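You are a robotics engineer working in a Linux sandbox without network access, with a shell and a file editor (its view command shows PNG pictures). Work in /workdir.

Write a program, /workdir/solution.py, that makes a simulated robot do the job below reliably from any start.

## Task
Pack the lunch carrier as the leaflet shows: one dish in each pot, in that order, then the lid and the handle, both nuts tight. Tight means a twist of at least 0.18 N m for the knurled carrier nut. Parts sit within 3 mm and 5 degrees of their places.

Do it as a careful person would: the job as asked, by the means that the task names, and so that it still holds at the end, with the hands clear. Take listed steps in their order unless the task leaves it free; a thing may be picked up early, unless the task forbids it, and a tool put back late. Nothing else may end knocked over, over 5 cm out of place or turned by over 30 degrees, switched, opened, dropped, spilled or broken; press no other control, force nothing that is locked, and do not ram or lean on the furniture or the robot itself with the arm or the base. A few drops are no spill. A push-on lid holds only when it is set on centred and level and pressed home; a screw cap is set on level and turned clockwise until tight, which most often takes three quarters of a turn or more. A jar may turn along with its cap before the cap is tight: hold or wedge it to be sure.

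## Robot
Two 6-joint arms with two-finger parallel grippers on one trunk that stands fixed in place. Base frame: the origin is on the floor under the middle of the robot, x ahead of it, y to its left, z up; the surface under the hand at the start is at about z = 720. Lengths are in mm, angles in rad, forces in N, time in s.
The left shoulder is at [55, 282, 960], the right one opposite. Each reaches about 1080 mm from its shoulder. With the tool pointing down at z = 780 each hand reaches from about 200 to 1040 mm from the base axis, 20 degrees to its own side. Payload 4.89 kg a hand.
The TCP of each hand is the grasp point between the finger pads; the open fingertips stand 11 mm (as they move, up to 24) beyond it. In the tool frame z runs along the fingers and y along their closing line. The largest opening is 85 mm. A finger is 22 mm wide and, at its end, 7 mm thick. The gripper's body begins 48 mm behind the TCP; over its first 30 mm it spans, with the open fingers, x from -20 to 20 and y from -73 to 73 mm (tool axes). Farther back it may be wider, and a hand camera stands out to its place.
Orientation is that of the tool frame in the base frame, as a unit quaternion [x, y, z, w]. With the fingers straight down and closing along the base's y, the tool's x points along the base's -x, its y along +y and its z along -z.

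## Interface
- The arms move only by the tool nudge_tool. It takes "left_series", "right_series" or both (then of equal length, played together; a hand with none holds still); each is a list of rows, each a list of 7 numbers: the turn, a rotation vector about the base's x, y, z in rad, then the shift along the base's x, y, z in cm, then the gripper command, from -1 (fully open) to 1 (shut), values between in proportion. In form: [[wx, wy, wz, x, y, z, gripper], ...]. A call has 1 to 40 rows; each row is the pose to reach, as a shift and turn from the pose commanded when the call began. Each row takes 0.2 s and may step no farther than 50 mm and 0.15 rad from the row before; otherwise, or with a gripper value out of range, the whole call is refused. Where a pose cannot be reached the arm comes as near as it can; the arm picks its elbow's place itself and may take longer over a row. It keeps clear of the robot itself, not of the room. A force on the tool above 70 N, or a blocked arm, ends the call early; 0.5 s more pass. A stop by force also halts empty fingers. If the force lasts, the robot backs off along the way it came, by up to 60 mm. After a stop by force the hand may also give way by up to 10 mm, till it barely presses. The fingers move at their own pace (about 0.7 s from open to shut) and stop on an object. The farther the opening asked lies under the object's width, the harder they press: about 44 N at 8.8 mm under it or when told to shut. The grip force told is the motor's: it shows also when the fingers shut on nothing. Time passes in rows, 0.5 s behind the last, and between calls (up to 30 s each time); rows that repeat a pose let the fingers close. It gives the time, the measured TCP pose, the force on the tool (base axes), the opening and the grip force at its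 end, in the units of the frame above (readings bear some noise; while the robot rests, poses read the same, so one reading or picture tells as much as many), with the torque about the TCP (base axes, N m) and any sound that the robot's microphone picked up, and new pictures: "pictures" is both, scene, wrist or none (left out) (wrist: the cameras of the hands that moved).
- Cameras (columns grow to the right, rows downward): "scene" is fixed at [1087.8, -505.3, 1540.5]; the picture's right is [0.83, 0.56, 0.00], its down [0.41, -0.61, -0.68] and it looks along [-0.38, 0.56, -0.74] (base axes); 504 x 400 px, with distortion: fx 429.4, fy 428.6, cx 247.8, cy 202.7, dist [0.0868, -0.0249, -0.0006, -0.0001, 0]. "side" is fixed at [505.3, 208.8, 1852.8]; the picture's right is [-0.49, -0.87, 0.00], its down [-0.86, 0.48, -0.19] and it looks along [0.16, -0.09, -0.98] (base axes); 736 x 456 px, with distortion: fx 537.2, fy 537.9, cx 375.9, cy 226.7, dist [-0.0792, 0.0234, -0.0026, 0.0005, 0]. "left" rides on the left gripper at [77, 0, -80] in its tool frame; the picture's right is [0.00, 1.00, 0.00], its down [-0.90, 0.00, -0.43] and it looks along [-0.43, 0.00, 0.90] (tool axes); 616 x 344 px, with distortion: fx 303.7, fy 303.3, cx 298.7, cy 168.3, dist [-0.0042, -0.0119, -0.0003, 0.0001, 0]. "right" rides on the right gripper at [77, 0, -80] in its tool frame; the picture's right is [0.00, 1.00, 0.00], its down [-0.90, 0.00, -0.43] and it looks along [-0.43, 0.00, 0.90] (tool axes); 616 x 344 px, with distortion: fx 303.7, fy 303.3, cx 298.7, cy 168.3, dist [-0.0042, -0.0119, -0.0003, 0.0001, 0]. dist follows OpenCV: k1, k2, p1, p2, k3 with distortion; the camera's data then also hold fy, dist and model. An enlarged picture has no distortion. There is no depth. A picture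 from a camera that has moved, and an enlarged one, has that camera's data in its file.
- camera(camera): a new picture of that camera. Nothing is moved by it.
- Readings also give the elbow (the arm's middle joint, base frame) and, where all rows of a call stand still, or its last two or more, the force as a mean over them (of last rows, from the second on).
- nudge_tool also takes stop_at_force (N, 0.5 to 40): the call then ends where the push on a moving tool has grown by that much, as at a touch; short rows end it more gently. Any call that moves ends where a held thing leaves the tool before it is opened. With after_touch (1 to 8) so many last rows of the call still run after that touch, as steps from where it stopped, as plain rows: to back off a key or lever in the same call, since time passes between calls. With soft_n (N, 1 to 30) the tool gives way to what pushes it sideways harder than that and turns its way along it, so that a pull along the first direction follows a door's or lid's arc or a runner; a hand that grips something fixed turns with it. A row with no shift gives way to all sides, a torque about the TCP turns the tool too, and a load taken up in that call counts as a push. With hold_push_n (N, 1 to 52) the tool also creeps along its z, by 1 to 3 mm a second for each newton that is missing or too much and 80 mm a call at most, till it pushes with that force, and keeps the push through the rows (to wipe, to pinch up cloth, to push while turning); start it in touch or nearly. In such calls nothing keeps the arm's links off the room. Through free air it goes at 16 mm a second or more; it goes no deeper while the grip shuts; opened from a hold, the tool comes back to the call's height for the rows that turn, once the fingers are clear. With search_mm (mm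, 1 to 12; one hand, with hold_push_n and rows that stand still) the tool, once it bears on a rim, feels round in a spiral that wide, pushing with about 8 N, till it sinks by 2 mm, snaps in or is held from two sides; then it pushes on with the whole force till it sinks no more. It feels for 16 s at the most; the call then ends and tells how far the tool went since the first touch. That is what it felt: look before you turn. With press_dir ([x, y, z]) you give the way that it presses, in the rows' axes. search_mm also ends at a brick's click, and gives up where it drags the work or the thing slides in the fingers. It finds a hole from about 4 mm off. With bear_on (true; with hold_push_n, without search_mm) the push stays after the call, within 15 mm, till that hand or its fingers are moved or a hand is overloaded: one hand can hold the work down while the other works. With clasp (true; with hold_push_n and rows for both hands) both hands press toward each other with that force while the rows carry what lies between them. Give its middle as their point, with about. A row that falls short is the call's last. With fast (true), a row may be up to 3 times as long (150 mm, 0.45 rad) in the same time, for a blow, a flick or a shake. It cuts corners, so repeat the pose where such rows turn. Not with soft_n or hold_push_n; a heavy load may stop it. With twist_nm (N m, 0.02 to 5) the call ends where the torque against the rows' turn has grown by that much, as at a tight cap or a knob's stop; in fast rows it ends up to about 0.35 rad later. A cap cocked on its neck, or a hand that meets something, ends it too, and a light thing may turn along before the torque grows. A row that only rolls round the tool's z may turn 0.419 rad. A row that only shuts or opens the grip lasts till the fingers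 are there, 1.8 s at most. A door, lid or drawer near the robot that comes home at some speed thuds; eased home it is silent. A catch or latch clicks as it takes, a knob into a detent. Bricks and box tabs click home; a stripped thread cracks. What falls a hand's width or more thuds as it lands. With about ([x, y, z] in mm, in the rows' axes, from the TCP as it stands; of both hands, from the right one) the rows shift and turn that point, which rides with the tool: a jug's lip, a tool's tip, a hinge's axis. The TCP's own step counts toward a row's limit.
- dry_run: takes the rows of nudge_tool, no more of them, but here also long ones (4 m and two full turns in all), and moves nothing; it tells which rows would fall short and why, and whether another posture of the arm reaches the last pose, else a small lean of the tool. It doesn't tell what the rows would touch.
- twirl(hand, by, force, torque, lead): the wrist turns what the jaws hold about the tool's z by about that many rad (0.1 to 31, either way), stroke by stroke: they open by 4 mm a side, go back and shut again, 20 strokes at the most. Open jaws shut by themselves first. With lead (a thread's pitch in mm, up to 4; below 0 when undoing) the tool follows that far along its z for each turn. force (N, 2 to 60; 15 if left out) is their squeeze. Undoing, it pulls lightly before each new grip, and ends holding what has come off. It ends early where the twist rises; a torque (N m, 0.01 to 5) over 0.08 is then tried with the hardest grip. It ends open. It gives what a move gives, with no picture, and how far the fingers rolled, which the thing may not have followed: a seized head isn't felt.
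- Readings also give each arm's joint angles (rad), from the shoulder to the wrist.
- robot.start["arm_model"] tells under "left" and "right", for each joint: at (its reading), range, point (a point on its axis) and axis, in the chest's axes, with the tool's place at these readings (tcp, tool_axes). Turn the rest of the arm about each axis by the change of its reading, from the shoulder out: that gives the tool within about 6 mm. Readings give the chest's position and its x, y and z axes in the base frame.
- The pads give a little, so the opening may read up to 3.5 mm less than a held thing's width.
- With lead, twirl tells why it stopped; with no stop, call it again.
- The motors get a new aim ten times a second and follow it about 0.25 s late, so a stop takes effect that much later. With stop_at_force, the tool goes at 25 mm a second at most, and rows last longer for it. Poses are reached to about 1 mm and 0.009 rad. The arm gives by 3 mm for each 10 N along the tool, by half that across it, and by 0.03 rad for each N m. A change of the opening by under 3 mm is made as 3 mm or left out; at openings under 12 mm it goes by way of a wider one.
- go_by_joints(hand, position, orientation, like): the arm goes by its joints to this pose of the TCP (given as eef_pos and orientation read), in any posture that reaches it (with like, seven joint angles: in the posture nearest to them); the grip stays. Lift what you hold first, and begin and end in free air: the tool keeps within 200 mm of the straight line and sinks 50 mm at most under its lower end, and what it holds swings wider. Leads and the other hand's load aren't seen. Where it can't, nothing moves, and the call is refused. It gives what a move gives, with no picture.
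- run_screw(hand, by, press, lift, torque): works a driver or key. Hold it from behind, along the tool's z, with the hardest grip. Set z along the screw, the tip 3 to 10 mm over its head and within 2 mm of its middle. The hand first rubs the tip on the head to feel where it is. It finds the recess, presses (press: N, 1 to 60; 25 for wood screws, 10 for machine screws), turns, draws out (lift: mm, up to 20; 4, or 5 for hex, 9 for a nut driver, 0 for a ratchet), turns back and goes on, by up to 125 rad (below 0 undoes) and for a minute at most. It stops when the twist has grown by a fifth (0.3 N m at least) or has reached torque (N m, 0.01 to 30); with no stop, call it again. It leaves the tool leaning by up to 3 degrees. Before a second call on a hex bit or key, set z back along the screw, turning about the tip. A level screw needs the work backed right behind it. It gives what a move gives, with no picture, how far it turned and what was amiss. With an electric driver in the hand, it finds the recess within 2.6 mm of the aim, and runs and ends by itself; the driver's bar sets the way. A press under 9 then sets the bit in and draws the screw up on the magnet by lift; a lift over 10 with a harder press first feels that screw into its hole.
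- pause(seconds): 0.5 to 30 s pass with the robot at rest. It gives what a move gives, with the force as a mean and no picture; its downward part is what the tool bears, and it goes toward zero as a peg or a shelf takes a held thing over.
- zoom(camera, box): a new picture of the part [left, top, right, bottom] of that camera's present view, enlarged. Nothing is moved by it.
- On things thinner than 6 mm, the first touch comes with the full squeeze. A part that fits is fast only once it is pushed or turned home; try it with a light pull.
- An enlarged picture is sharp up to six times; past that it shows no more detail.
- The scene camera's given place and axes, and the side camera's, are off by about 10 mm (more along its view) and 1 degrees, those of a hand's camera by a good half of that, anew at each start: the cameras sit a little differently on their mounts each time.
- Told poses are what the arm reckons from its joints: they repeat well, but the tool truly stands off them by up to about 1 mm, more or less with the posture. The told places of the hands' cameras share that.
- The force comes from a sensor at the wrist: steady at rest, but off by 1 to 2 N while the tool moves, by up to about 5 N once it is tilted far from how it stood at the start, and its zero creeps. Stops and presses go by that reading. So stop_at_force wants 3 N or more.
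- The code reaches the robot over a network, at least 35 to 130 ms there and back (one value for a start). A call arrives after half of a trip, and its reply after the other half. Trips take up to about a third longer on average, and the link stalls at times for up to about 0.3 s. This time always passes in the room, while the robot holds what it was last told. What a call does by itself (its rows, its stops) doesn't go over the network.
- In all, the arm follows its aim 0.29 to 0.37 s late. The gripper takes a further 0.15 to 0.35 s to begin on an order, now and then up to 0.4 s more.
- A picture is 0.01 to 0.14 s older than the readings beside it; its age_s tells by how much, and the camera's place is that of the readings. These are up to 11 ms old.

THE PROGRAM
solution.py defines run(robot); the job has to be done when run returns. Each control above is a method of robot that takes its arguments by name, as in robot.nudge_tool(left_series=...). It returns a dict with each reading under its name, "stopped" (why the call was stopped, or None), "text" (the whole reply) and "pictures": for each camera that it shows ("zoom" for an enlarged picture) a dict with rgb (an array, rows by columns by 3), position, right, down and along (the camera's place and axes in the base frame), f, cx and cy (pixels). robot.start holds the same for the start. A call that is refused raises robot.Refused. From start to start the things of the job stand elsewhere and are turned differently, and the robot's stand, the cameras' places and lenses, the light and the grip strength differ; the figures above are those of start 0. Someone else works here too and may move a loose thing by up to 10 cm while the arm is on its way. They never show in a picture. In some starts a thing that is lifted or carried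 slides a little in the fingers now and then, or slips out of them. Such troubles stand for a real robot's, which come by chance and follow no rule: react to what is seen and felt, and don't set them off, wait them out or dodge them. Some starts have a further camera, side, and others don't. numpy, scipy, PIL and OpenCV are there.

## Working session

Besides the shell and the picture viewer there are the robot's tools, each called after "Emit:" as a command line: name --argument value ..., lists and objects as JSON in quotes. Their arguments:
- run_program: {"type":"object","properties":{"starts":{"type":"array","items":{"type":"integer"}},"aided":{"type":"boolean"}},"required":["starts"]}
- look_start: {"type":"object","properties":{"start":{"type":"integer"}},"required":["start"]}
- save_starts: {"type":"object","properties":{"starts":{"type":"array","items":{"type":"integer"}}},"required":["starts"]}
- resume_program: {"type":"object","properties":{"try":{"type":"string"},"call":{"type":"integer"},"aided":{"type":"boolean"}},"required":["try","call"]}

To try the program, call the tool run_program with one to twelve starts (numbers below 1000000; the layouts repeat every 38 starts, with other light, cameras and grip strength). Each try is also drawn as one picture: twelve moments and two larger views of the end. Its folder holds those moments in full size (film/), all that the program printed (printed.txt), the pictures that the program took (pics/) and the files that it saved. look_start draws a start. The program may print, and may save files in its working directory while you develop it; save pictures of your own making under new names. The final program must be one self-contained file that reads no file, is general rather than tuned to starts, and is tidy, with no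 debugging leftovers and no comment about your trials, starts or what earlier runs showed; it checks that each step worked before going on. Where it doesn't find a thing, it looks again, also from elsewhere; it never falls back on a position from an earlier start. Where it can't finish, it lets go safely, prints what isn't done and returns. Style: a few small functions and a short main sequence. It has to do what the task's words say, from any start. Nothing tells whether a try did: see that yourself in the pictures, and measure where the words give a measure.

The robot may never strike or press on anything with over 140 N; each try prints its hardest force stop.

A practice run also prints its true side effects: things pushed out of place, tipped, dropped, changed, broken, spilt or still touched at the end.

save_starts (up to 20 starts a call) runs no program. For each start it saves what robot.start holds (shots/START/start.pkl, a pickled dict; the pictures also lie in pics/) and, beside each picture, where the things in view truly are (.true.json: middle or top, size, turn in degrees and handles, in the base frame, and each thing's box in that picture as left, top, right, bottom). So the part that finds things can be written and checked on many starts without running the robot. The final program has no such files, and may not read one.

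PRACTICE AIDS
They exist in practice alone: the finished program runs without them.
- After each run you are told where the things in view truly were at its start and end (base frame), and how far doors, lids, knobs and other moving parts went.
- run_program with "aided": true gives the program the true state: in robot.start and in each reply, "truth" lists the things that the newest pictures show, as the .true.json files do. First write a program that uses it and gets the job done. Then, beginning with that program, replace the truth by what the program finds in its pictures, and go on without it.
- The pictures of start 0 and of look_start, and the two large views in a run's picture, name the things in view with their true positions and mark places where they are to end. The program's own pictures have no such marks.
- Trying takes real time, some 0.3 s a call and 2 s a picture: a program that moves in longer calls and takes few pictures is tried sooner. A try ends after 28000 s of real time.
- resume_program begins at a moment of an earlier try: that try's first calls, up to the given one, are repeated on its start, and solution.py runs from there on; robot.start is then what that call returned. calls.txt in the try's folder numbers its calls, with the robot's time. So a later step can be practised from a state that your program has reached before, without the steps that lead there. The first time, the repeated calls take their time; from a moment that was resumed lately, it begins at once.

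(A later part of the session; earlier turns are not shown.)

```bash
cd /workdir; cat src/c_hand.py
```

```text
# ---------------------------------------------------------------- the arms

SAFE_HEIGHT = BOARD + 255       # here the hand and its load clear everything
LONGEST, MOST_SPIN, MOST_LEAN = 810, 2.35, 1.2
GENTLE = 1.3                    # N: holds a dish, and is far from denting it
FINGER_STEP = 3.1               # about the least that the opening can change by
FINEST = 0.42                   # mm a pixel: pictures are enlarged no further


def attitude(T):
    """The tool's lean from straight down, about x and y, and its spin about the vertical."""
    lean = swing(-Z, T[:3, 2])
    return np.r_[lean[:2], heading(pose(turn=-lean) @ T @ DOWN)]


def tool(place, lean_x=0, lean_y=0, spin=0):
    return pose(place, (lean_x, lean_y, 0)) @ turned(spin) @ DOWN


def backed(T, length):
    return T @ pose(-length * Z)


class Hand:
    def __init__(self, robot, side):
        self.robot, self.side, self.out = robot, side, 1 if side == 'left' else -1
        self.shoulder = np.add(robot.start['chest position'], robot.start['arm_model'][side]['point'][0])
        self.read(robot.start)
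        self.opening, self.load = 85, None
        self.lens = robot.start['pictures'][side]
        self.camera = inv(self.T) @ camera_pose(self.lens)
        self.mount, self.wood = np.eye(4), None     # the camera's error in place, and its colour of wood

    def read(self, reply):
        place, turn, self.moment, self.width, self.force = (
            reply[f'{self.side}_{name}'] for name in ('eef_pos', 'orientation', 'moment', 'grip_width', 'grip_force'))
        self.T = pose(place, Rotation.from_quat(turn).as_rotvec())

    def wrist(self, T):
        """The wrist's three joints for this pose, from the tool to the forearm."""
        last = T[:3, 3] - 242 * T[:3, 2]
        x, y, _ = last - self.shoulder
        bearing = math.atan2(y, x) + self.out * math.asin(134 / max(math.hypot(x, y), 134))
        across = np.array([-math.sin(bearing), math.cos(bearing), 0])
        middle = last - 100 * unit(np.cross(T[:3, 2], across))
        return np.array([last, middle, middle + self.out * 134 * across])

    def stretch(self, T):
        return norm(self.wrist(T)[2] - self.shoulder)

    def strain(self, T):
        """How awkward this pose is. The wrist is kept in from the left, where the table meets a wall."""
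        *lean, spin = attitude(T)
        stretch = self.stretch(T)
        if stretch > LONGEST or abs(spin) > MOST_SPIN or norm(lean) > MOST_LEAN:
            return math.inf
        return (max(stretch - 765, 0) + max(self.wrist(T)[0, 1] - 330, 0)) / 25 + 0.3 * abs(spin) + 1.5 * norm(lean)

    def eased(self, T):
        """The pose, leaning as much as it takes to be in reach."""
        axis = unit(np.cross(T[:3, 3] - self.shoulder, Z))
        leans = [pose(T[:3, 3], lean * axis) @ pose(turn=rotvec(T)) for lean in np.arange(0, 0.9, 0.03)]
        return next((U for U in leans if self.stretch(U) <= LONGEST), leans[-1])

    def play(self, steps, **guard):
        """Runs through these (pose, opening) steps in one call. Tells why it stopped, if it did."""
        rows = [np.r_[rotvec(T @ inv(self.T)), (T - self.T)[:3, 3] / 10,
                      np.clip(1 - (opening - 0.4) / 42.55, -1, 1)].tolist() for T, opening in steps]
        reply = self.robot.nudge_tool(**{self.side + '_series': rows}, **guard)
        self.read(reply)
        self.opening = steps[-1][1]
        return reply['stopped']

    def grip(self, opening):
        if opening != self.opening:
            self.play([(self.T, opening)] * 2)

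    def pinch(self, opening):
        """Closes on something soft by single small steps, since fingers that come at speed dent it."""
        for steps in (4, 3, 2, 1, 0, -1):
            if steps >= 0 or self.force < GENTLE:
                self.play([(self.T, opening + steps * FINGER_STEP)] * 5)

    def holds(self, kind):
        if kind in DISHES:
            return self.force > GENTLE / 3
        return self.force > GENTLE and abs(self.width - kind.grip.width) < 3

    def go(self, goal, step=40, touch=None):
        """Moves straight to the goal, by step mm a row. With touch, tells whether that force ended the move."""
        for _ in range(12):
            here, there = (np.r_[T[:3, 3], attitude(T)] for T in (self.T, goal))
            count = math.ceil(max(distance(self.T, goal) / step, norm((there - here)[3:]) / 0.14, 1))
            line = np.linspace(here, there, count + 1)[1:21]
            steps = [(tool(p[:3], *p[3:]), self.opening) for p in line]
            stopped = self.play(steps + steps[-1:], **({'stop_at_force': touch} if touch else {}))
            if self.load and not self.holds(self.load.kind):
                raise Trouble(f'the {self.load.kind.name} slipped out of the fingers')
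            if stopped and 'left the tool' not in stopped:
                if touch:
                    return True
                raise Trouble(f'the {self.side} arm was stopped: {stopped}')
            if not stopped and count == len(line):
                break
        if distance(self.T, goal) > 6:
            raise Trouble(f'the {self.side} arm fell short')
        return False

    def aloft(self, T):
        return self.eased(raised(T, max(SAFE_HEIGHT - T[2, 3], 0)))

    def travel(self, goal):
        """Goes up, across and down."""
        if norm((goal - self.T)[:2, 3]) > 40:
            for T in (self.T, goal):
                if T[2, 3] < SAFE_HEIGHT - 5:
                    self.go(self.aloft(T))
        self.go(goal)

    def park(self):
        home = tool((420, 330 * self.out, SAFE_HEIGHT + 65))
        if distance(self.T, home) > 10:
            self.travel(home)

    def look(self, points=None, margin=12):
        """A picture, enlarged about these points if any are given."""
        size = np.array(self.lens['rgb'].shape[1::-1])
        middle, share = size / 2, 1
        if points is not None:
            seen = apply(inv(self.T @ self.camera @ self.mount), points)
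            scale = self.lens['f'] / np.maximum(seen[:, 2:], 20)
            pixels = seen[:, :2] * scale + (self.lens['cx'], self.lens['cy'])
            low, high = np.clip([pixels.min(axis=0) - margin * scale.mean(), pixels.max(axis=0) + margin * scale.mean()],
                                0, size)
            middle, share = (low + high) / 2, np.clip(max(*(high - low) / size, FINEST * scale.mean()), 1 / 6, 1)
        corner = np.clip(middle - share * size / 2, 0, size - share * size)
        reply = self.robot.zoom(camera=self.side, box=np.r_[corner, corner + share * size].round(2).tolist())
        return View(reply['pictures']['zoom'], self)

    def calibrate(self, kind, foot):
        """Finds how the camera truly sits, from pictures of one part. Tells whether that worked."""
        low = foot + 215 * Z
        stations = [tool(low, spin=spin) for spin in (0, 2, -2)] + [tool(low + 185 * Z)]
        for spin, pitch in ((0, 0.5), (self.out * math.pi / 2, -0.3)):
            aimed = turned(spin) @ turned(pitch, Y) @ DOWN
            stations.append(pose(foot + kind.middle - apply(aimed @ self.camera, (430 - 150 * max(pitch, 0)) * Z)) @ aimed)
        self.travel(stations[0])
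        views = []
        for station in stations:
            self.go(self.eased(station))
            views.append(self.look(foot + circle(78, 20), 25))
        T = fit(kind, views, align(kind, views, pose(foot), with_mount=True), with_mount=True)
        T = fit(kind, views, best_spin(kind, views[:3], T), (5, 4, 3, 2, 2), with_mount=True)
        if match(kind, views, T) < 0.7:
            self.mount = np.eye(4)
            return False
        return True
```

```bash
cd /workdir; cat src/d_job.py
```

```text
# ---------------------------------------------------------------- knowing where things are

SURVEY = {'left': (320, 110), 'right': (-440, -270, -90)}       # the y of each survey picture
STEREO = ((-50, -90), (-50, 90)), ((15, -45), (-125, 45))       # pairs of stations about a part


class Table:
    """The two hands and all the parts, with what is known of their places."""

    def __init__(self, robot):
        self.hands = [Hand(robot, side) for side in ('left', 'right')]
        self.frame, self.lid, self.handle = Part(FRAME), Part(LID), Part(HANDLE)
        self.pots, self.nuts = [Part(POT) for _ in DISHES], [Part(NUT), Part(NUT)]
        self.dishes = [Part(kind) for kind in DISHES]
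        self.parts = [self.frame, *self.pots, self.lid, self.handle, *self.dishes[::-1], *self.nuts]
        self.flat_places = []

    def others(self, part):
        return [other for other in self.parts if other is not part and other.known]

    def call_on(self, hand):
        """Gets the other hand out of this one's way."""
        for other in self.hands:
            if other is not hand:
                other.park()

    def survey(self, round):
        views = []
        for hand in self.hands:
            self.call_on(hand)
            for y in SURVEY[hand.side]:
                hand.travel(hand.eased(tool((600 + 70 * round, y - 35 * round * hand.out, 1100), 0, 0.1 + 0.1 * round)))
                views.append(hand.look())
            if hand.wood is None:
                hand.wood = wood_colour([view for view in views if view.hand is hand])
        return views

    def calibrate(self, views):
        """Each hand's camera is checked on a pot or the lid, one that stands near the robot."""
        marks = [(kind, foot) for kind, count in ((POT, 5), (LID, 1))
                 for foot in islice(sightings(kind, views, BOARD), count) if foot[1] < 370]
        for hand in self.hands[::-1]:
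            self.call_on(hand)
            marks.sort(key=lambda mark: norm(mark[1][:2] - (550, 250 * hand.out)))
            if not any(hand.calibrate(*mark) for mark in marks[:3]):
                raise Trouble(f'the {hand.side} camera could not be calibrated')

    def stack(self, part):
        """The parts that are on this one's rods."""
        return [other for other in self.parts if other.on is part and other.kind.entry is not None]

    def mark(self, part):
        """What the part is told by: a loaded frame by its topmost pot, lid or handle."""
        return max((other for other in self.stack(part) if other.kind.eared),
                   key=lambda other: other.local[2, 3], default=part)

    def fit_carrier(self, views, T, free):
        """Fits the frame together with its stack, which has some play and so counts for less."""
        stack = self.stack(self.frame)
        carrier = replace(FRAME, pieces=FRAME.pieces + [replace(piece, T=part.local @ piece.T, weight=0.3)
                                                        for part in stack for piece in part.kind.pieces])
        for view in views:
            view.behind([other for other in self.others(self.frame) if other not in stack])
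        T = fit(carrier, views, T, free=free)
        return T, match(carrier, views, T)

    def measure(self, part, views):
        """The part's pose in these views, and how well it matches."""
        mark, guess = self.mark(part), part.T
        T, score = recognise(mark.kind, [view.behind(self.others(mark)) for view in views], mark.T)
        if mark is part:
            return T, score
        T = pose((*T[:2, 3], guess[2, 3]), heading(nearest_spin(FRAME, T, guess)) * Z)
        return max((self.fit_carrier(views, start, (0, 0, 1, 1, 1, 1))
                    for start in (guess, T, T @ turned(0.05), T @ turned(-0.05))), key=lambda result: result[1])

    def examine(self, part, hand=None, pairs=STEREO):
        """Measures the part from two sides, near where it is thought to be. Gives the views if it is there."""
        x, y, _ = part.middle
        hand = hand or min(self.hands, key=lambda hand: norm(hand.shoulder - part.middle))
        self.call_on(hand)
        tall = part.points[:, 2].max() > 800        # then the hand leans, or its fingers would hide the top
        middle = np.array([min(x, 900) + 25 * tall, min(y, max(240, y - 130)), SAFE_HEIGHT + 75.0 * tall])
        excess = max(hand.stretch(tool(middle + (-50, -90 * hand.out, 0), 0, -0.25 * tall)) - LONGEST, 0)
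        middle[:2] += min(excess, 60) * unit(hand.shoulder[:2] - middle[:2])
        for pair in pairs:
            views = []
            stations = [tool(middle + (*step, 0), 0, -0.25 * tall) for step in pair]
            for station in sorted(stations, key=lambda T: distance(T, hand.T)):
                hand.travel(hand.eased(station))
                views.append(hand.look(np.vstack([part.points, self.mark(part).points]), 22))
            T, score = self.measure(part, views)
            twins = [other for other in self.others(part) if other.kind is part.kind and distance(other.T, T) < 15]
            if score > GOOD_MATCH and not twins:
                part.T = nearest_spin(part.kind, T, part.T)
                return views
        return None

    def spot(self, part, views):
        """Examines the likeliest places in the survey till the part is found."""
        mark = self.mark(part)
        rise = 0 if mark is part else mark.local[2, 3]
        taken = [other.middle[:2] for other in self.others(part) if other.on is not part]
        feet = sightings(mark.kind, views, BOARD + rise)
        for foot in islice((foot for foot in feet if all(norm(foot[:2] - t) > 30 for t in taken)), 5):
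            part.on, part.local = None, pose(foot - rise * Z)
            if self.examine(part, pairs=STEREO[:1]):
                return True
        part.local = None
        return False

    def find(self, parts, views=None):
        for round in range(3):
            views = views or self.survey(round)
            parts, views = [part for part in parts if not self.spot(part, views)], None
            if not parts:
                return
        raise GiveUp(f'the {parts[0].kind.name} is not to be found')

    def see(self, part, hand=None):
        """Measures the part anew. If it has gone it is looked for, and the step in hand starts over."""
        views = self.examine(part, hand)
        if not views:
            if part.seat is not None:
                part.on, part.local = None, self.frame.T @ part.seat
            if part.seat is None or not self.examine(part, pairs=STEREO[:1]):
                self.find([part])
            raise Trouble(f'the {part.kind.name} was not where it had been')
        return views

    def take_stock(self):
        views = self.survey(0)
        self.calibrate(views)
        self.find(self.parts, views)
        self.pots.sort(key=lambda pot: distance(pot.T, self.frame.T))
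        self.nuts.sort(key=lambda nut: nut.T[1, 3])
        self.flat_places = [part.T[:3, 3] for part in (*self.pots, self.lid, self.handle) if tilt(part.T) < 0.01]


# ---------------------------------------------------------------- moving the parts

APPROACH, LIFT = 70, 40
PEEK = {LID: (-25, 0, 0), HANDLE: (0, 25, 0)}       # tool shifts that bring a rod into sight past the part
NUDGES = (0, 0), (1.1, 0), (-1.1, 0), (0, 1.1), (0, -1.1), (2.2, 0), (-2.2, 0)      # along the tool's x and y


def awkwardness(hand, part, solids, T, grasp, opening, rise):
    """The cost of holding the part at T by this grasp and lifting it; infinite where that cannot be done."""
    at = T @ grasp
    strain = hand.strain(at)
    if strain == math.inf or max(hand.stretch(backed(at, APPROACH)), hand.stretch(raised(at, rise))) > LONGEST:
        return math.inf
    points, wrist = gripper(opening)[1], hand.wrist(at)
    heights = apply(at, points)[:, 2]
    floor = np.where(points[:, 2] > -30, apply(T, part.kind.points)[:, 2].min() + 1.5, BOARD + 12)
    if (heights < floor).any() or wrist[:, 2].min() < BOARD + 80:
        return math.inf
    swept = np.vstack([apply(backed(at, length), points) for length in (0, APPROACH / 2, APPROACH)])
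    room = min(clearance(solids, swept[swept[:, 2] < SAFE_HEIGHT - 30]), clearance(solids, wrist) - 60)
    return strain + 8 / room if room > 1 else math.inf


def plan(table, part, goals, rise, daring):
    """The best hand and grasp to bring the part to one of the goals: (hand, grasp, start, goal)."""
    kind, options = part.kind, []
    starts, ends = ([T @ turned(a) for T in poses for a in around(kind.spins)] for poses in ([part.T], goals))
    at_start, at_end = (solids_of([other for other in table.others(part) if other.on is not part
                                   and min(distance(other.T, T) for T in poses) < 380]) for poses in ([part.T], goals))

    def best(poses, solids, opening, lift):
        costs = [awkwardness(hand, part, solids, T, grasp, opening, lift) + daring * np.random.random() for T in poses]
        return min(costs), int(np.argmin(costs))

    for hand in table.hands:
        for swivel, spin, lean, axis in kind.grip.ways:
            grasp = kind.grip.pose(swivel, spin, lean, axis)
            take, start = best(starts, at_start, kind.grip.wide, LIFT)
            leave, end = best(ends, at_end, kind.grip.loose, rise) if take < math.inf else (math.inf, 0)
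            options.append((take + leave + 2 * abs(lean) + 3 * abs(math.sin(swivel)), hand, grasp, starts[start], ends[end]))
    cost, *choice = min(options, key=lambda option: option[0])
    return choice if cost < math.inf else None


def take(table, hand, part, grasp, start):
    kind, part.T = part.kind, start
    views = table.see(part, hand)
    if distance(part.T, start) > 8 or norm(rotvec(inv(start) @ part.T)) > 0.25:
        raise Trouble(f'the {kind.name} has shifted')
    hand.grip(kind.grip.wide)
    hand.travel(backed(part.T @ grasp, APPROACH))
    views.append(hand.look(part.points).behind(table.others(part)))
    T, score = recognise(kind, views, part.T, 0.7)
    T = nearest_spin(kind, T, part.T)
    if score < FAIR_MATCH or distance(T, part.T) > 8 or norm(rotvec(inv(T) @ part.T)) > 0.25:
        raise Trouble(f'the {kind.name} has shifted')
    part.T = part.home = T
    hand.go(backed(T @ grasp, 32))
    if hand.go(T @ grasp, step=3, touch=4) and distance(hand.T, T @ grasp) > 3:
        raise Trouble(f'the fingers met something beside the {kind.name}')
    (hand.pinch if kind in DISHES else hand.grip)(kind.grip.squeeze)
    if not hand.holds(kind):
        raise Trouble(f'the fingers missed the {kind.name}')
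    part.rest_on(hand)
    hand.load = part


def pick(table, hand, part, grasp, start):
    take(table, hand, part, grasp, start)
    hand.go(raised(hand.T, LIFT), step=10)


def held_pose(part, view):
    """How the part sits in the fingers."""
    kind, eye = part.kind, view.eye[:3, 3]
    free = 1, 1, kind in (POT, LID), 1, 1, 1
    T = max((fit(kind, [view], start, free=free) for start in (part.T, align(kind, [view], part.T, 24))),
            key=lambda T: match(kind, [view], T))
    if kind.eared:
        T = polish(kind, [view], T, free)
    if match(kind, [view], T) < FAIR_MATCH:
        raise Trouble(f'the {kind.name} has slipped')
    if kind in DISHES:      # a squeezed dish looks smaller, so only its bearing is trusted
        return pose(eye + unit(apply(T, kind.middle) - eye) * norm(part.middle - eye) - part.middle) @ part.T
    return T


def check_load(table, hand, part):
    """Measures how the part sits in the fingers and where the frame's rods stand, in one picture."""
    view = hand.look()
    part.T = held_pose(part, view)
    T, score = table.fit_carrier([view], table.frame.T, (0, 0, 1, 1, 1, 0))
    if score < FAIR_MATCH:
        raise Trouble('the frame has shifted')
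    table.frame.T = T
    view.behind(table.others(table.frame))
    table.frame.T = fit(replace(FRAME, pieces=THREADS), [view], T, (4, 3, 2, 2), (0, 0, 0, 1, 1, 0))


def hover_height(seat):
    """How far above its seat a part is checked."""
    return ROD_TOP + 14 - seat[2, 3]


def insert(table, hand, part, seat):
    """Lowers the held part along the rods to its seat, a pose in the frame."""
    frame, kind, hover = table.frame, part.kind, hover_height(seat)

    def aim(lift, nudge=(0, 0)):
        return raised(frame.T @ seat @ inv(part.local), lift) @ pose((*nudge, 0))

    def lift():
        return (inv(frame.T) @ part.T)[2, 3] - seat[2, 3]

    if kind in DISHES:
        free, stages = 36, [(6, 4), (0, 1.5)]
    else:
        meeting = ROD_TOP - seat[2, 3] - kind.entry
        free, stages = meeting + 4, [(meeting - 5, 0.7), (5, 5), (-1.5, 1.5)]
    for nudge in NUDGES:
        hand.travel(hand.eased(aim(hover) @ pose(PEEK.get(kind, (0, 0, 0)))))
        check_load(table, hand, part)
        hand.go(hand.eased(aim(hover - 4, nudge)))
        hand.go(aim(free, nudge), step=20)
        for height, step in stages:
            if hand.go(aim(height, nudge), step, touch=4):
                break
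        if lift() < 2.5:
            return
        hand.go(hand.eased(raised(hand.T, hover - lift())), step=10)
    raise Trouble(f'the {kind.name} does not go home')


def set_down(hand, part, place):
    """Lowers the held part till it stands at this pose, or touches something."""
    goal = place @ inv(part.local)
    hand.travel(raised(goal, LIFT))
    if not hand.go(raised(goal, 8), step=4, touch=4):
        hand.go(raised(goal, -2), step=1.5, touch=3)


def release(hand, onto=None):
    part, hand.load = hand.load, None
    hand.grip(part.kind.grip.loose)
    part.rest_on(onto)
    hand.go(raised(hand.T, 35), step=12)
    hand.go(hand.aloft(hand.T))
    hand.grip(85)


def let_go(table):
    """Puts back what a hand still holds, and raises the hands."""
    for hand in table.hands:
        part = hand.load
        if part and hand.holds(part.kind):
            set_down(hand, part, part.home)
            release(hand)
        elif part:
            part.on, part.local, hand.load = None, pose((*part.T[:2, 3], BOARD), rotvec(part.home)), None
        if hand.T[2, 3] < SAFE_HEIGHT - 5:
            if hand.force > GENTLE / 3:
                hand.grip(min(hand.width + 8, 85))
            hand.go(backed(hand.T, 25), step=10)
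            hand.go(hand.aloft(hand.T))
        hand.grip(85)


def seated(table, part, slack):
    """A dish has room in its pot, and is allowed this much slack."""
    M = inv(table.frame.T @ part.seat) @ part.T
    if part.kind in DISHES:
        return norm(M[:2, 3]) < slack and abs(M[2, 3]) < 5 and tilt(M) < 0.25
    return norm(M[:2, 3]) < 3 and abs(M[2, 3]) < 3 and tilt(M) < 0.14


def resting(kind, place, lean, bearing):
    T = turned(bearing) @ turned(lean, Y)
    return pose(place - apply(T, kind.points)[:, 2].min() * Z) @ T


def restage(table, part, daring):
    """Stands the part in a better place: upright or, if it is a nut that lies far over, on its rim."""
    kind, solids = part.kind, solids_of(table.others(part))
    places = [place for place in table.flat_places if clearance(solids, place + kind.points) > 20]
    places.sort(key=lambda place: max(hand.stretch(tool(place)) for hand in table.hands))
    choice = plan(table, part, [pose(place) for place in places[:3]], LIFT, daring)
    if not choice and kind is NUT:
        choice = plan(table, part, [resting(kind, place, 0.85, a) for place in places[:2] for a in around(6)], LIFT, daring)
    if not choice:
        raise Trouble(f'no way to grasp the {kind.name}')
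    hand, grasp, start, end = choice
    pick(table, hand, part, grasp, start)
    set_down(hand, part, end)
    release(hand)
    return hand


def carry(table, part, daring):
    """Brings the part to its seat, or restages it if no grasp serves both ends."""
    rise = LIFT if part.kind in DISHES else hover_height(part.seat)      # a dish may lean on its way down
    choice = plan(table, part, [table.frame.T @ part.seat], rise, daring)
    if not choice:
        return restage(table, part, daring)
    hand, grasp, start, end = choice
    seat = inv(table.frame.T) @ end
    table.see(table.frame, hand)
    pick(table, hand, part, grasp, start)
    insert(table, hand, part, seat)
    release(hand, table.frame)
    part.local = seat
    return hand


def pack(table, part, seat):
    """Works at the part till it is seen in its seat."""
    part.seat, hand, troubles = seat, None, 0
    for attempt in range(12):
        try:
            if attempt:
                let_go(table)
                table.see(table.frame, hand)
                table.see(part, hand)
            if seated(table, part, 2.5 if attempt < 3 else 25):
                part.rest_on(table.frame)
                part.local = nearest_spin(part.kind, seat, part.local)
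                return
            hand = carry(table, part, 0.7 * troubles)
        except Trouble as trouble:
            print(f'Trying again: {trouble}.')
            hand, troubles = None, troubles + 1
    raise GiveUp(f'the {part.kind.name} could not be put in its place')


def stacking_list(table):
    """The leaflet's order: each part with its seat in the frame."""
    for level, (pot, food) in enumerate(zip(table.pots, table.dishes)):
        yield pot, pose((POT_SEAT + level * POT_STEP) * Z)
        yield food, pose((POT_SEAT + level * POT_STEP + POT_FLOOR) * Z)
    yield table.lid, pose(LID_SEAT * Z)
    yield table.handle, pose(HANDLE_SEAT * Z)
```

```bash
cd /workdir; cat src/e_nuts.py src/f_main.py; cat dev/wrap.py; cat dev/build.py
```

```text
# ---------------------------------------------------------------- turning the nuts

STROKE = 0.5        # the fingers clear the handle within this angle, either way
SNUG, FIRM, AMPLE = 0.13, 0.24, 0.38        # twists in N m; the task asks for 0.18


class Turner:
    """A hand at a nut on its rod. It turns the nut in short strokes and holds it in between,
    so that the carrier does not turn along with the other nut."""

    def __init__(self, table, hand, nut):
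        self.handle, self.hand, self.nut = table.handle, hand, nut
        self.snug = self.tight = False
        nut.local = pose(nut.local[:3, 3]) @ turned(math.pi * (nut.local[0, 3] > 0))    # camera outward
        leans = [x * X + y * Y for x in np.linspace(-0.3, 0.3, 21) for y in np.linspace(-0.4, 0, 14)]
        self.grasp = min((NUT.grip.pose(0, 0, norm(lean), unit(lean)) for lean in leans), key=self.awkwardness)

    def awkwardness(self, grasp):
        stretch = max(self.hand.stretch(self.nut.T @ turned(a) @ grasp) for a in (-STROKE, 0, STROKE))
        return max(stretch + 5 - LONGEST, 0) + norm(grasp[:2, 2] * (30, 60))

    def at(self, angle, lift=0):
        return raised(self.nut.T @ turned(angle) @ self.grasp, lift)

    def on_thread(self, angle):
        return self.at(angle, (angle - STROKE) / math.tau * NUT_PITCH), self.hand.opening

    def measure(self, lift=0):
        """Measures the nut from both ends of the stroke."""
        hand, nut, views = self.hand, self.nut, []
        hand.grip(NUT.grip.loose)
        for angle in (-STROKE, STROKE):
            hand.travel(hand.eased(self.at(angle, lift)))
            views.append(hand.look(nut.points, 8).behind([self.handle]))
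        T = fit(NUT, views, nut.T, (6, 5, 4, 3, 2, 2), (0, 0, 0, 1, 1, 1))
        if match(NUT, views, T) < FAIR_MATCH:
            raise Trouble('a nut is not where it had been')
        nut.T = T

    def take_hold(self, opening):
        self.hand.grip(NUT.grip.loose)
        self.hand.go(self.at(STROKE))
        self.hand.grip(opening)
        if abs(self.hand.width - NUT.grip.width) > 2.5:
            raise Trouble('the fingers missed a nut')

    def arrive(self):
        self.measure(30)
        self.hand.go(self.hand.eased(self.at(0, 20)))
        if self.hand.go(self.at(0), step=3, touch=4):
            raise Trouble('the fingers met something beside a nut')
        self.measure()
        self.take_hold(NUT.grip.squeeze)

    def run_down(self):
        """One quick, light stroke, which ends where the nut comes to bear."""
        self.take_hold(NUT.grip.squeeze)
        self.snug = bool(self.hand.play([self.on_thread(a) for a in np.linspace(STROKE, -STROKE, 9)[1:]], twist_nm=SNUG))
        self.nut.local[2, 3] = max(self.nut.local[2, 3] - STROKE / math.pi * NUT_PITCH, NUT_SEAT - 1)

    def twist(self, angle):
        self.hand.play([self.on_thread(angle)] * 5)
        return self.hand.moment[2]

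    def tighten(self):
        """One slow stroke with the hardest grip. The nut is tight when it withstands the twist."""
        self.hand.grip(NUT.grip.loose)
        self.hand.go(self.at(STROKE))
        zero, twists = self.twist(STROKE), []
        self.take_hold(0)
        for angle in np.linspace(STROKE, -STROKE, 26)[1:]:
            twists.append(self.twist(angle) - zero)
            self.tight = len(twists) > 3 and (min(twists[-4:]) > FIRM or min(twists[-2:]) > AMPLE)
            if self.tight:
                return


def face_robot(table, daring):
    """Turns the carrier by its handle, if need be, so that each hand has one rod on its side."""
    frame, handle = table.frame, table.handle
    skew = heading(frame.T) % math.pi - math.pi / 2
    if abs(skew) < 0.45:
        return
    choice = plan(table, handle, [handle.T @ turned(-skew)], 0, daring)
    if not choice:
        raise Trouble('no way to grasp the handle')
    hand, grasp, start, end = choice
    take(table, hand, handle, grasp, start)
    start, held = frame.T, inv(frame.T) @ hand.T
    try:
        for angle in np.linspace(0, heading(inv(handle.T) @ end), 13)[1:]:
            frame.T = start @ turned(angle)
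            hand.go(frame.T @ held, step=3)
    finally:
        release(hand, frame)
        handle.local = nearest_spin(HANDLE, handle.seat, handle.local)
    table.see(frame)


def start_nuts(table):
    """Sets a nut on each rod."""
    left = math.copysign(1, table.frame.T[1, 0])
    for nut, side in zip(table.nuts, (-left, left)):
        if nut.on is table.frame:
            table.see(nut)
        if nut.on is not table.frame or norm(nut.local[:2, 3] - (side * ROD_X, 0)) > 4:
            pack(table, nut, pose((side * ROD_X, 0, NUT_START)))


def turn_nuts(table):
    """Both nuts go down in step, or the first would lever up the lid."""
    nuts = sorted(table.nuts, key=lambda nut: -nut.T[1, 3])
    turners = [Turner(table, hand, nut) for hand, nut in zip(table.hands, nuts)]
    try:
        for turner in turners:
            turner.arrive()
        for _ in range(55):
            for turner in turners:
                if not turner.snug:
                    turner.run_down()
                elif not turner.tight and all(each.snug for each in turners):
                    turner.tighten()
    finally:
        for hand in table.hands:
            hand.grip(NUT.grip.loose)
    for turner in turners:
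        turner.measure()
        if not turner.tight or turner.nut.local[2, 3] > NUT_SEAT + 2.5:
            raise Trouble('a nut is not down and tight')


def fasten(table):
    for attempt in range(5):
        try:
            let_go(table)
            table.see(table.frame)
            face_robot(table, 0.7 * attempt)
            start_nuts(table)
            return turn_nuts(table)
        except Trouble as trouble:
            print(f'Trying again: {trouble}.')
    raise GiveUp('the nuts could not be tightened')


def withdraw(table):
    for _ in range(3):
        try:
            let_go(table)
            for hand in table.hands:
                hand.park()
            return
        except Trouble as trouble:
            print(f'Trying again: {trouble}.')


def run(robot):
    table = Table(robot)
    try:
        table.take_stock()
        for part, seat in stacking_list(table):
            pack(table, part, seat)
        fasten(table)
        print('The carrier is packed, and both nuts are tight.')
    except (GiveUp, Trouble, robot.Refused) as reason:
        print(f'The job is not done: {reason}.')
    withdraw(table)


# ================= development wrapper =================
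import pickle as _pickle, time as _time, sys as _sys
np.set_printoptions(precision=2, suppress=True, linewidth=200)
_S = dict(clock=0, calls=0, pics=0, truth=[], log=[], table=None)
_F = open('log.txt', 'w'); _print = print
def _log(*a): _print('[%4d %5.0f p%d]' % (_S['calls'], _S['clock'], _S['pics']), *a, file=_F); _F.flush()
def print(*a): _log('>>>', *a); _print('[%d]' % _S['calls'], *a)
class _Spy:
    def __init__(s, r): s._r = r; s.start = r.start; s.Refused = r.Refused
    def __getattr__(s, n):
        def call(**kw):
            r = getattr(s._r, n)(**kw); _S['calls'] += 1; _S['clock'] = r.get('clock', _S['clock']); _S['last'] = r
            if r.get('pictures'): _S['pics'] += 1; _S['truth'] = r.get('truth', [])
            extra = [l for l in r['text'].split('\n') if l and not l.startswith(('left_', 'right_', 'chest', 'clock', 'left j', 'right j', 'stopped'))] if n == 'nudge_tool' else []
            if r.get('stopped') or extra:
                side = 'left' if 'left_series' in kw else 'right'
                _log('   stop', side, (r.get('stopped') or '')[:60], r[side + '_eef_pos'], r[side + '_wrist_force'], r[side + '_grip_width'], str(extra)[:150])
            return r
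        return call
def _err(kind, T):
    c = apply(T, kind.middle); ts = [t for t in _S['truth'] if t['name'].endswith(kind.name)]
    s = '%s yaw %.1f tilt %.1f' % (T[:3, 3].round(1), math.degrees(math.atan2(T[1, 0], T[0, 0])), math.degrees(tilt(T)))
    if not ts: return s
    t = min(ts, key=lambda t: norm(c - t['centre']))
    return s + ' ERR %s yaw %.1f tilt %.1f' % ((c - t['centre']).round(1), (math.degrees(math.atan2(T[1, 0], T[0, 0])) - t['yaw'] + 90) % 180 - 90 if kind.eared else 0, math.degrees(tilt(T)) - t['tilt'])
_View = View.__init__
def _vi(s, picture, hand):
    _View(s, picture, hand); s.n = _S['calls']
    _S.setdefault('pix', {})[s.n] = dict(picture, rgb=cv2.imencode('.png', picture['rgb'])[1], side=hand.side, T=hand.T, width=hand.width)
View.__init__ = _vi
def _keep(tag, kind, views, T0, T, score):
    _S['log'].append(dict(tag=tag, kind=kind.name, views=[(v.n, v.hand.mount, v.hidden_by) for v in views], T0=T0, T=T, score=score, truth=_S['truth']))
_recognise = recognise
def recognise(kind, views, guess, *a):
    t0 = _time.process_time(); T, score = _recognise(kind, views, guess, *a); _keep('rec', kind, views, guess, T, score)
    _log(' see', kind.name, views[0].hand.side, 'match %.2f' % score, _err(kind, T), '%.1fs' % (_time.process_time() - t0)); return T, score
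_cal = Hand.calibrate
def _calibrate(s, kind, foot):
    ok = _cal(s, kind, foot); _log('calibrate', s.side, kind.name, foot, ok, s.mount[:3, 3], np.degrees(rotvec(s.mount))); return ok
Hand.calibrate = _calibrate
_plan = plan
def plan(table, part, goals, *a):
    t0 = _time.process_time(); c = _plan(table, part, goals, *a)
    _log('PLAN', part.kind.name, len(goals), c and (c[0].side, attitude(c[2] @ c[1]), attitude(c[3] @ c[1])), '%.1fs' % (_time.process_time() - t0)); return c
_match = match
def match(kind, views, T, *a):
    q = _match(kind, views, T, *a); who = _sys._getframe(1).f_code.co_name
    if who in ('held_pose', 'fit_carrier', 'calibrate', 'measure'):
        _keep(who, kind, views, T, T, q); _S.setdefault('q', []).append('%s %.2f' % (kind.name, q))
        if who in ('calibrate', 'measure'): _log('  ', who, kind.name, '%.2f' % q, _err(kind, T))
    return q
_check_load = check_load
def check_load(table, hand, part):
    a, b = part.T, table.frame.T; _S['q'] = []
    try: _check_load(table, hand, part)
    finally: _log('   load', _S['q'][-2:], 'w', hand.width, hand.force, 'd', (inv(a) @ part.T)[:3, 3], np.degrees(rotvec(inv(a) @ part.T)), 'frame d', (table.frame.T - b)[:2, 3], '|', _err(part.kind, part.T).split('ERR')[-1], '|', _err(FRAME, table.frame.T).split('ERR')[-1])
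_release = release
def release(hand, onto=None):
    part = hand.load; _log('   release', part.kind.name, (inv(onto.T) @ part.T)[:3, 3] if onto else part.T[:3, 3], 'gf', _S['last'].get(hand.side + '_grip_force')); _release(hand, onto)
def _state(table):
    idx = {id(p): i for i, p in enumerate(table.parts)}
    return dict(parts=[(p.local, idx.get(id(p.on))) for p in table.parts], pots=[idx[id(p)] for p in table.pots], nuts=[idx[id(p)] for p in table.nuts],
                hands=[(h.mount, h.wood, h.opening) for h in table.hands], flat=table.flat_places)
_pack = pack
def pack(table, part, seat):
    if part.on is table.frame and _RESUME: part.seat = seat; return
    _S.setdefault('states', {})[_S['calls']] = _state(table); _log('PACK', part.kind.name); _pack(table, part, seat); _S['states'][_S['calls']] = _state(table)
_tighten = Turner.tighten; _twist = Turner.twist
def _tw(s, a):
    m = _twist(s, a); _S['tw'].append(m); return m
def _ti(s):
    _S['tw'] = []
    try: _tighten(s)
    finally: _log('tighten', s.hand.side, 'strokes', getattr(s, 'n', 0), ' '.join('%.2f' % (m - _S['tw'][0]) for m in _S['tw'][1:]), s.tight)
    if s.tight: print('tight', s.hand.side, getattr(s, 'n', 0), '%.2f' % (max(_S['tw']) - _S['tw'][0]))
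    s.n = getattr(s, 'n', 0) + (len(_S['tw']) - 1) / 25
_down = Turner.run_down
def _rd(s): _down(s); s.n = getattr(s, 'n', 0) + 1
Turner.twist, Turner.tighten, Turner.run_down = _tw, _ti, _rd
_measure = Table.measure
def _me(s, part, views):
    T, q = _measure(s, part, views)
    if s.mark(part) is not part: _log('   carrier %.2f' % q, _err(FRAME, T))
    return T, q
Table.measure = _me
_turn_nuts = turn_nuts
def turn_nuts(table):
    _S.setdefault('states', {})[_S['calls']] = _state(table); _log('TURN'); _turn_nuts(table)
_fasten = fasten
def fasten(table):
    _S.setdefault('states', {})[_S['calls']] = _state(table); _log('FASTEN'); _fasten(table); _log('nuts', [n.local[:3, 3] for n in table.nuts])
_stock = Table.take_stock
def _take_stock(table):
    _S['table'] = table
    if not _RESUME: return _stock(table)
    st = _pickle.loads(_RESUME)
    for p, (local, on) in zip(table.parts, st['parts']): p.local, p.on = (None if local is None else np.array(local)), None if on is None else table.parts[on]
    table.pots, table.nuts = [table.parts[i] for i in st['pots']], [table.parts[i] for i in st['nuts']]
    for h, (m, w, o) in zip(table.hands, st['hands']): h.mount, h.wood, h.opening = np.array(m), np.array(w), o
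    table.flat_places = [np.array(T) if np.ndim(T) == 1 else np.array(T)[:3, 3] for T in st['flat']]
Table.take_stock = _take_stock
_run = run
def run(robot):
    if _RESUME:
        for k, v in _pickle.loads(_START).items(): robot.start.setdefault(k, v)
        if 'left' not in (robot.start.get('pictures') or {}) or 'right' not in robot.start['pictures']:
            robot.start['pictures'] = {s: robot.camera(camera=s)['pictures'][s] for s in ('left', 'right')}
    try: _run(_Spy(robot))
    finally:
        print('END %.0f s' % _S['clock']); _pickle.dump({k: _S.get(k) for k in ('log', 'pix', 'states')}, open('log.pkl', 'wb'))
"""build.py [dev [RUN CALL]] : concatenates src into solution.py"""
import sys,glob,pickle,numpy as np
s=''.join(open(f).read() for f in sorted(glob.glob('/workdir/src/*.py')))
if len(sys.argv)>1:
    s+=open('/workdir/dev/wrap.py').read(); res=st=None
    def plain(x):
        if isinstance(x,np.ndarray): return x.tolist()
        if isinstance(x,dict): return {k:plain(v) for k,v in x.items()}
        if isinstance(x,(list,tuple)): return [plain(v) for v in x]
        return x
    if len(sys.argv)>3:
        res=pickle.dumps(plain(pickle.load(open(f'/workdir/runs/{sys.argv[2]}/log.pkl','rb'))['states'][int(sys.argv[3])]))
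        s0=pickle.load(open('/workdir/shots/0/start.pkl','rb')); st=pickle.dumps({k:s0[k] for k in('arm_model','chest position')})
    s+=f'_RESUME={res!r}\n_START={st!r}\n'
    if len(sys.argv)>4: s+=open(sys.argv[4]).read()
open('/workdir/solution.py','w').write(s); compile(s,'solution.py','exec'); print(len(s.split('\n')),'lines')
```

```bash
cd /workdir; ls dev; ls -t runs | head -20
```

```text
base.py
build.py
c1.py
ex1.py
ex2.py
ex3.py
ex4.py
ex5.py
ex6.py
ex7.py
ex8.py
g1.py
g2.py
g3.py
lib.py
m1.py
shape.py
shape2.py
sheet.py
sub.py
t1.py
t10.py
t11.py
t12.py
t13.py
t14.py
t15.py
t16.py
t17.py
t18.py
t19.py
t2.py
t20.py
t21.py
t22.py
t23.py
t24.py
t25.py
t26.py
t3.py
t4.py
t5.py
t6.py
t7.py
t8.py
t9.py
vis0.py
wrap.py
x1.py
x2.py
x3.py
x4.py
x5.py
029_start149
028_start149
027_start149
026_start149
025_start149
024_start149
023_start149
022_start149
021_start149
020_start138
020_start135
020_start133
020_start130
020_start146
020_start149
020_start145
020_start139
020_start147
020_start122
020_start120
```

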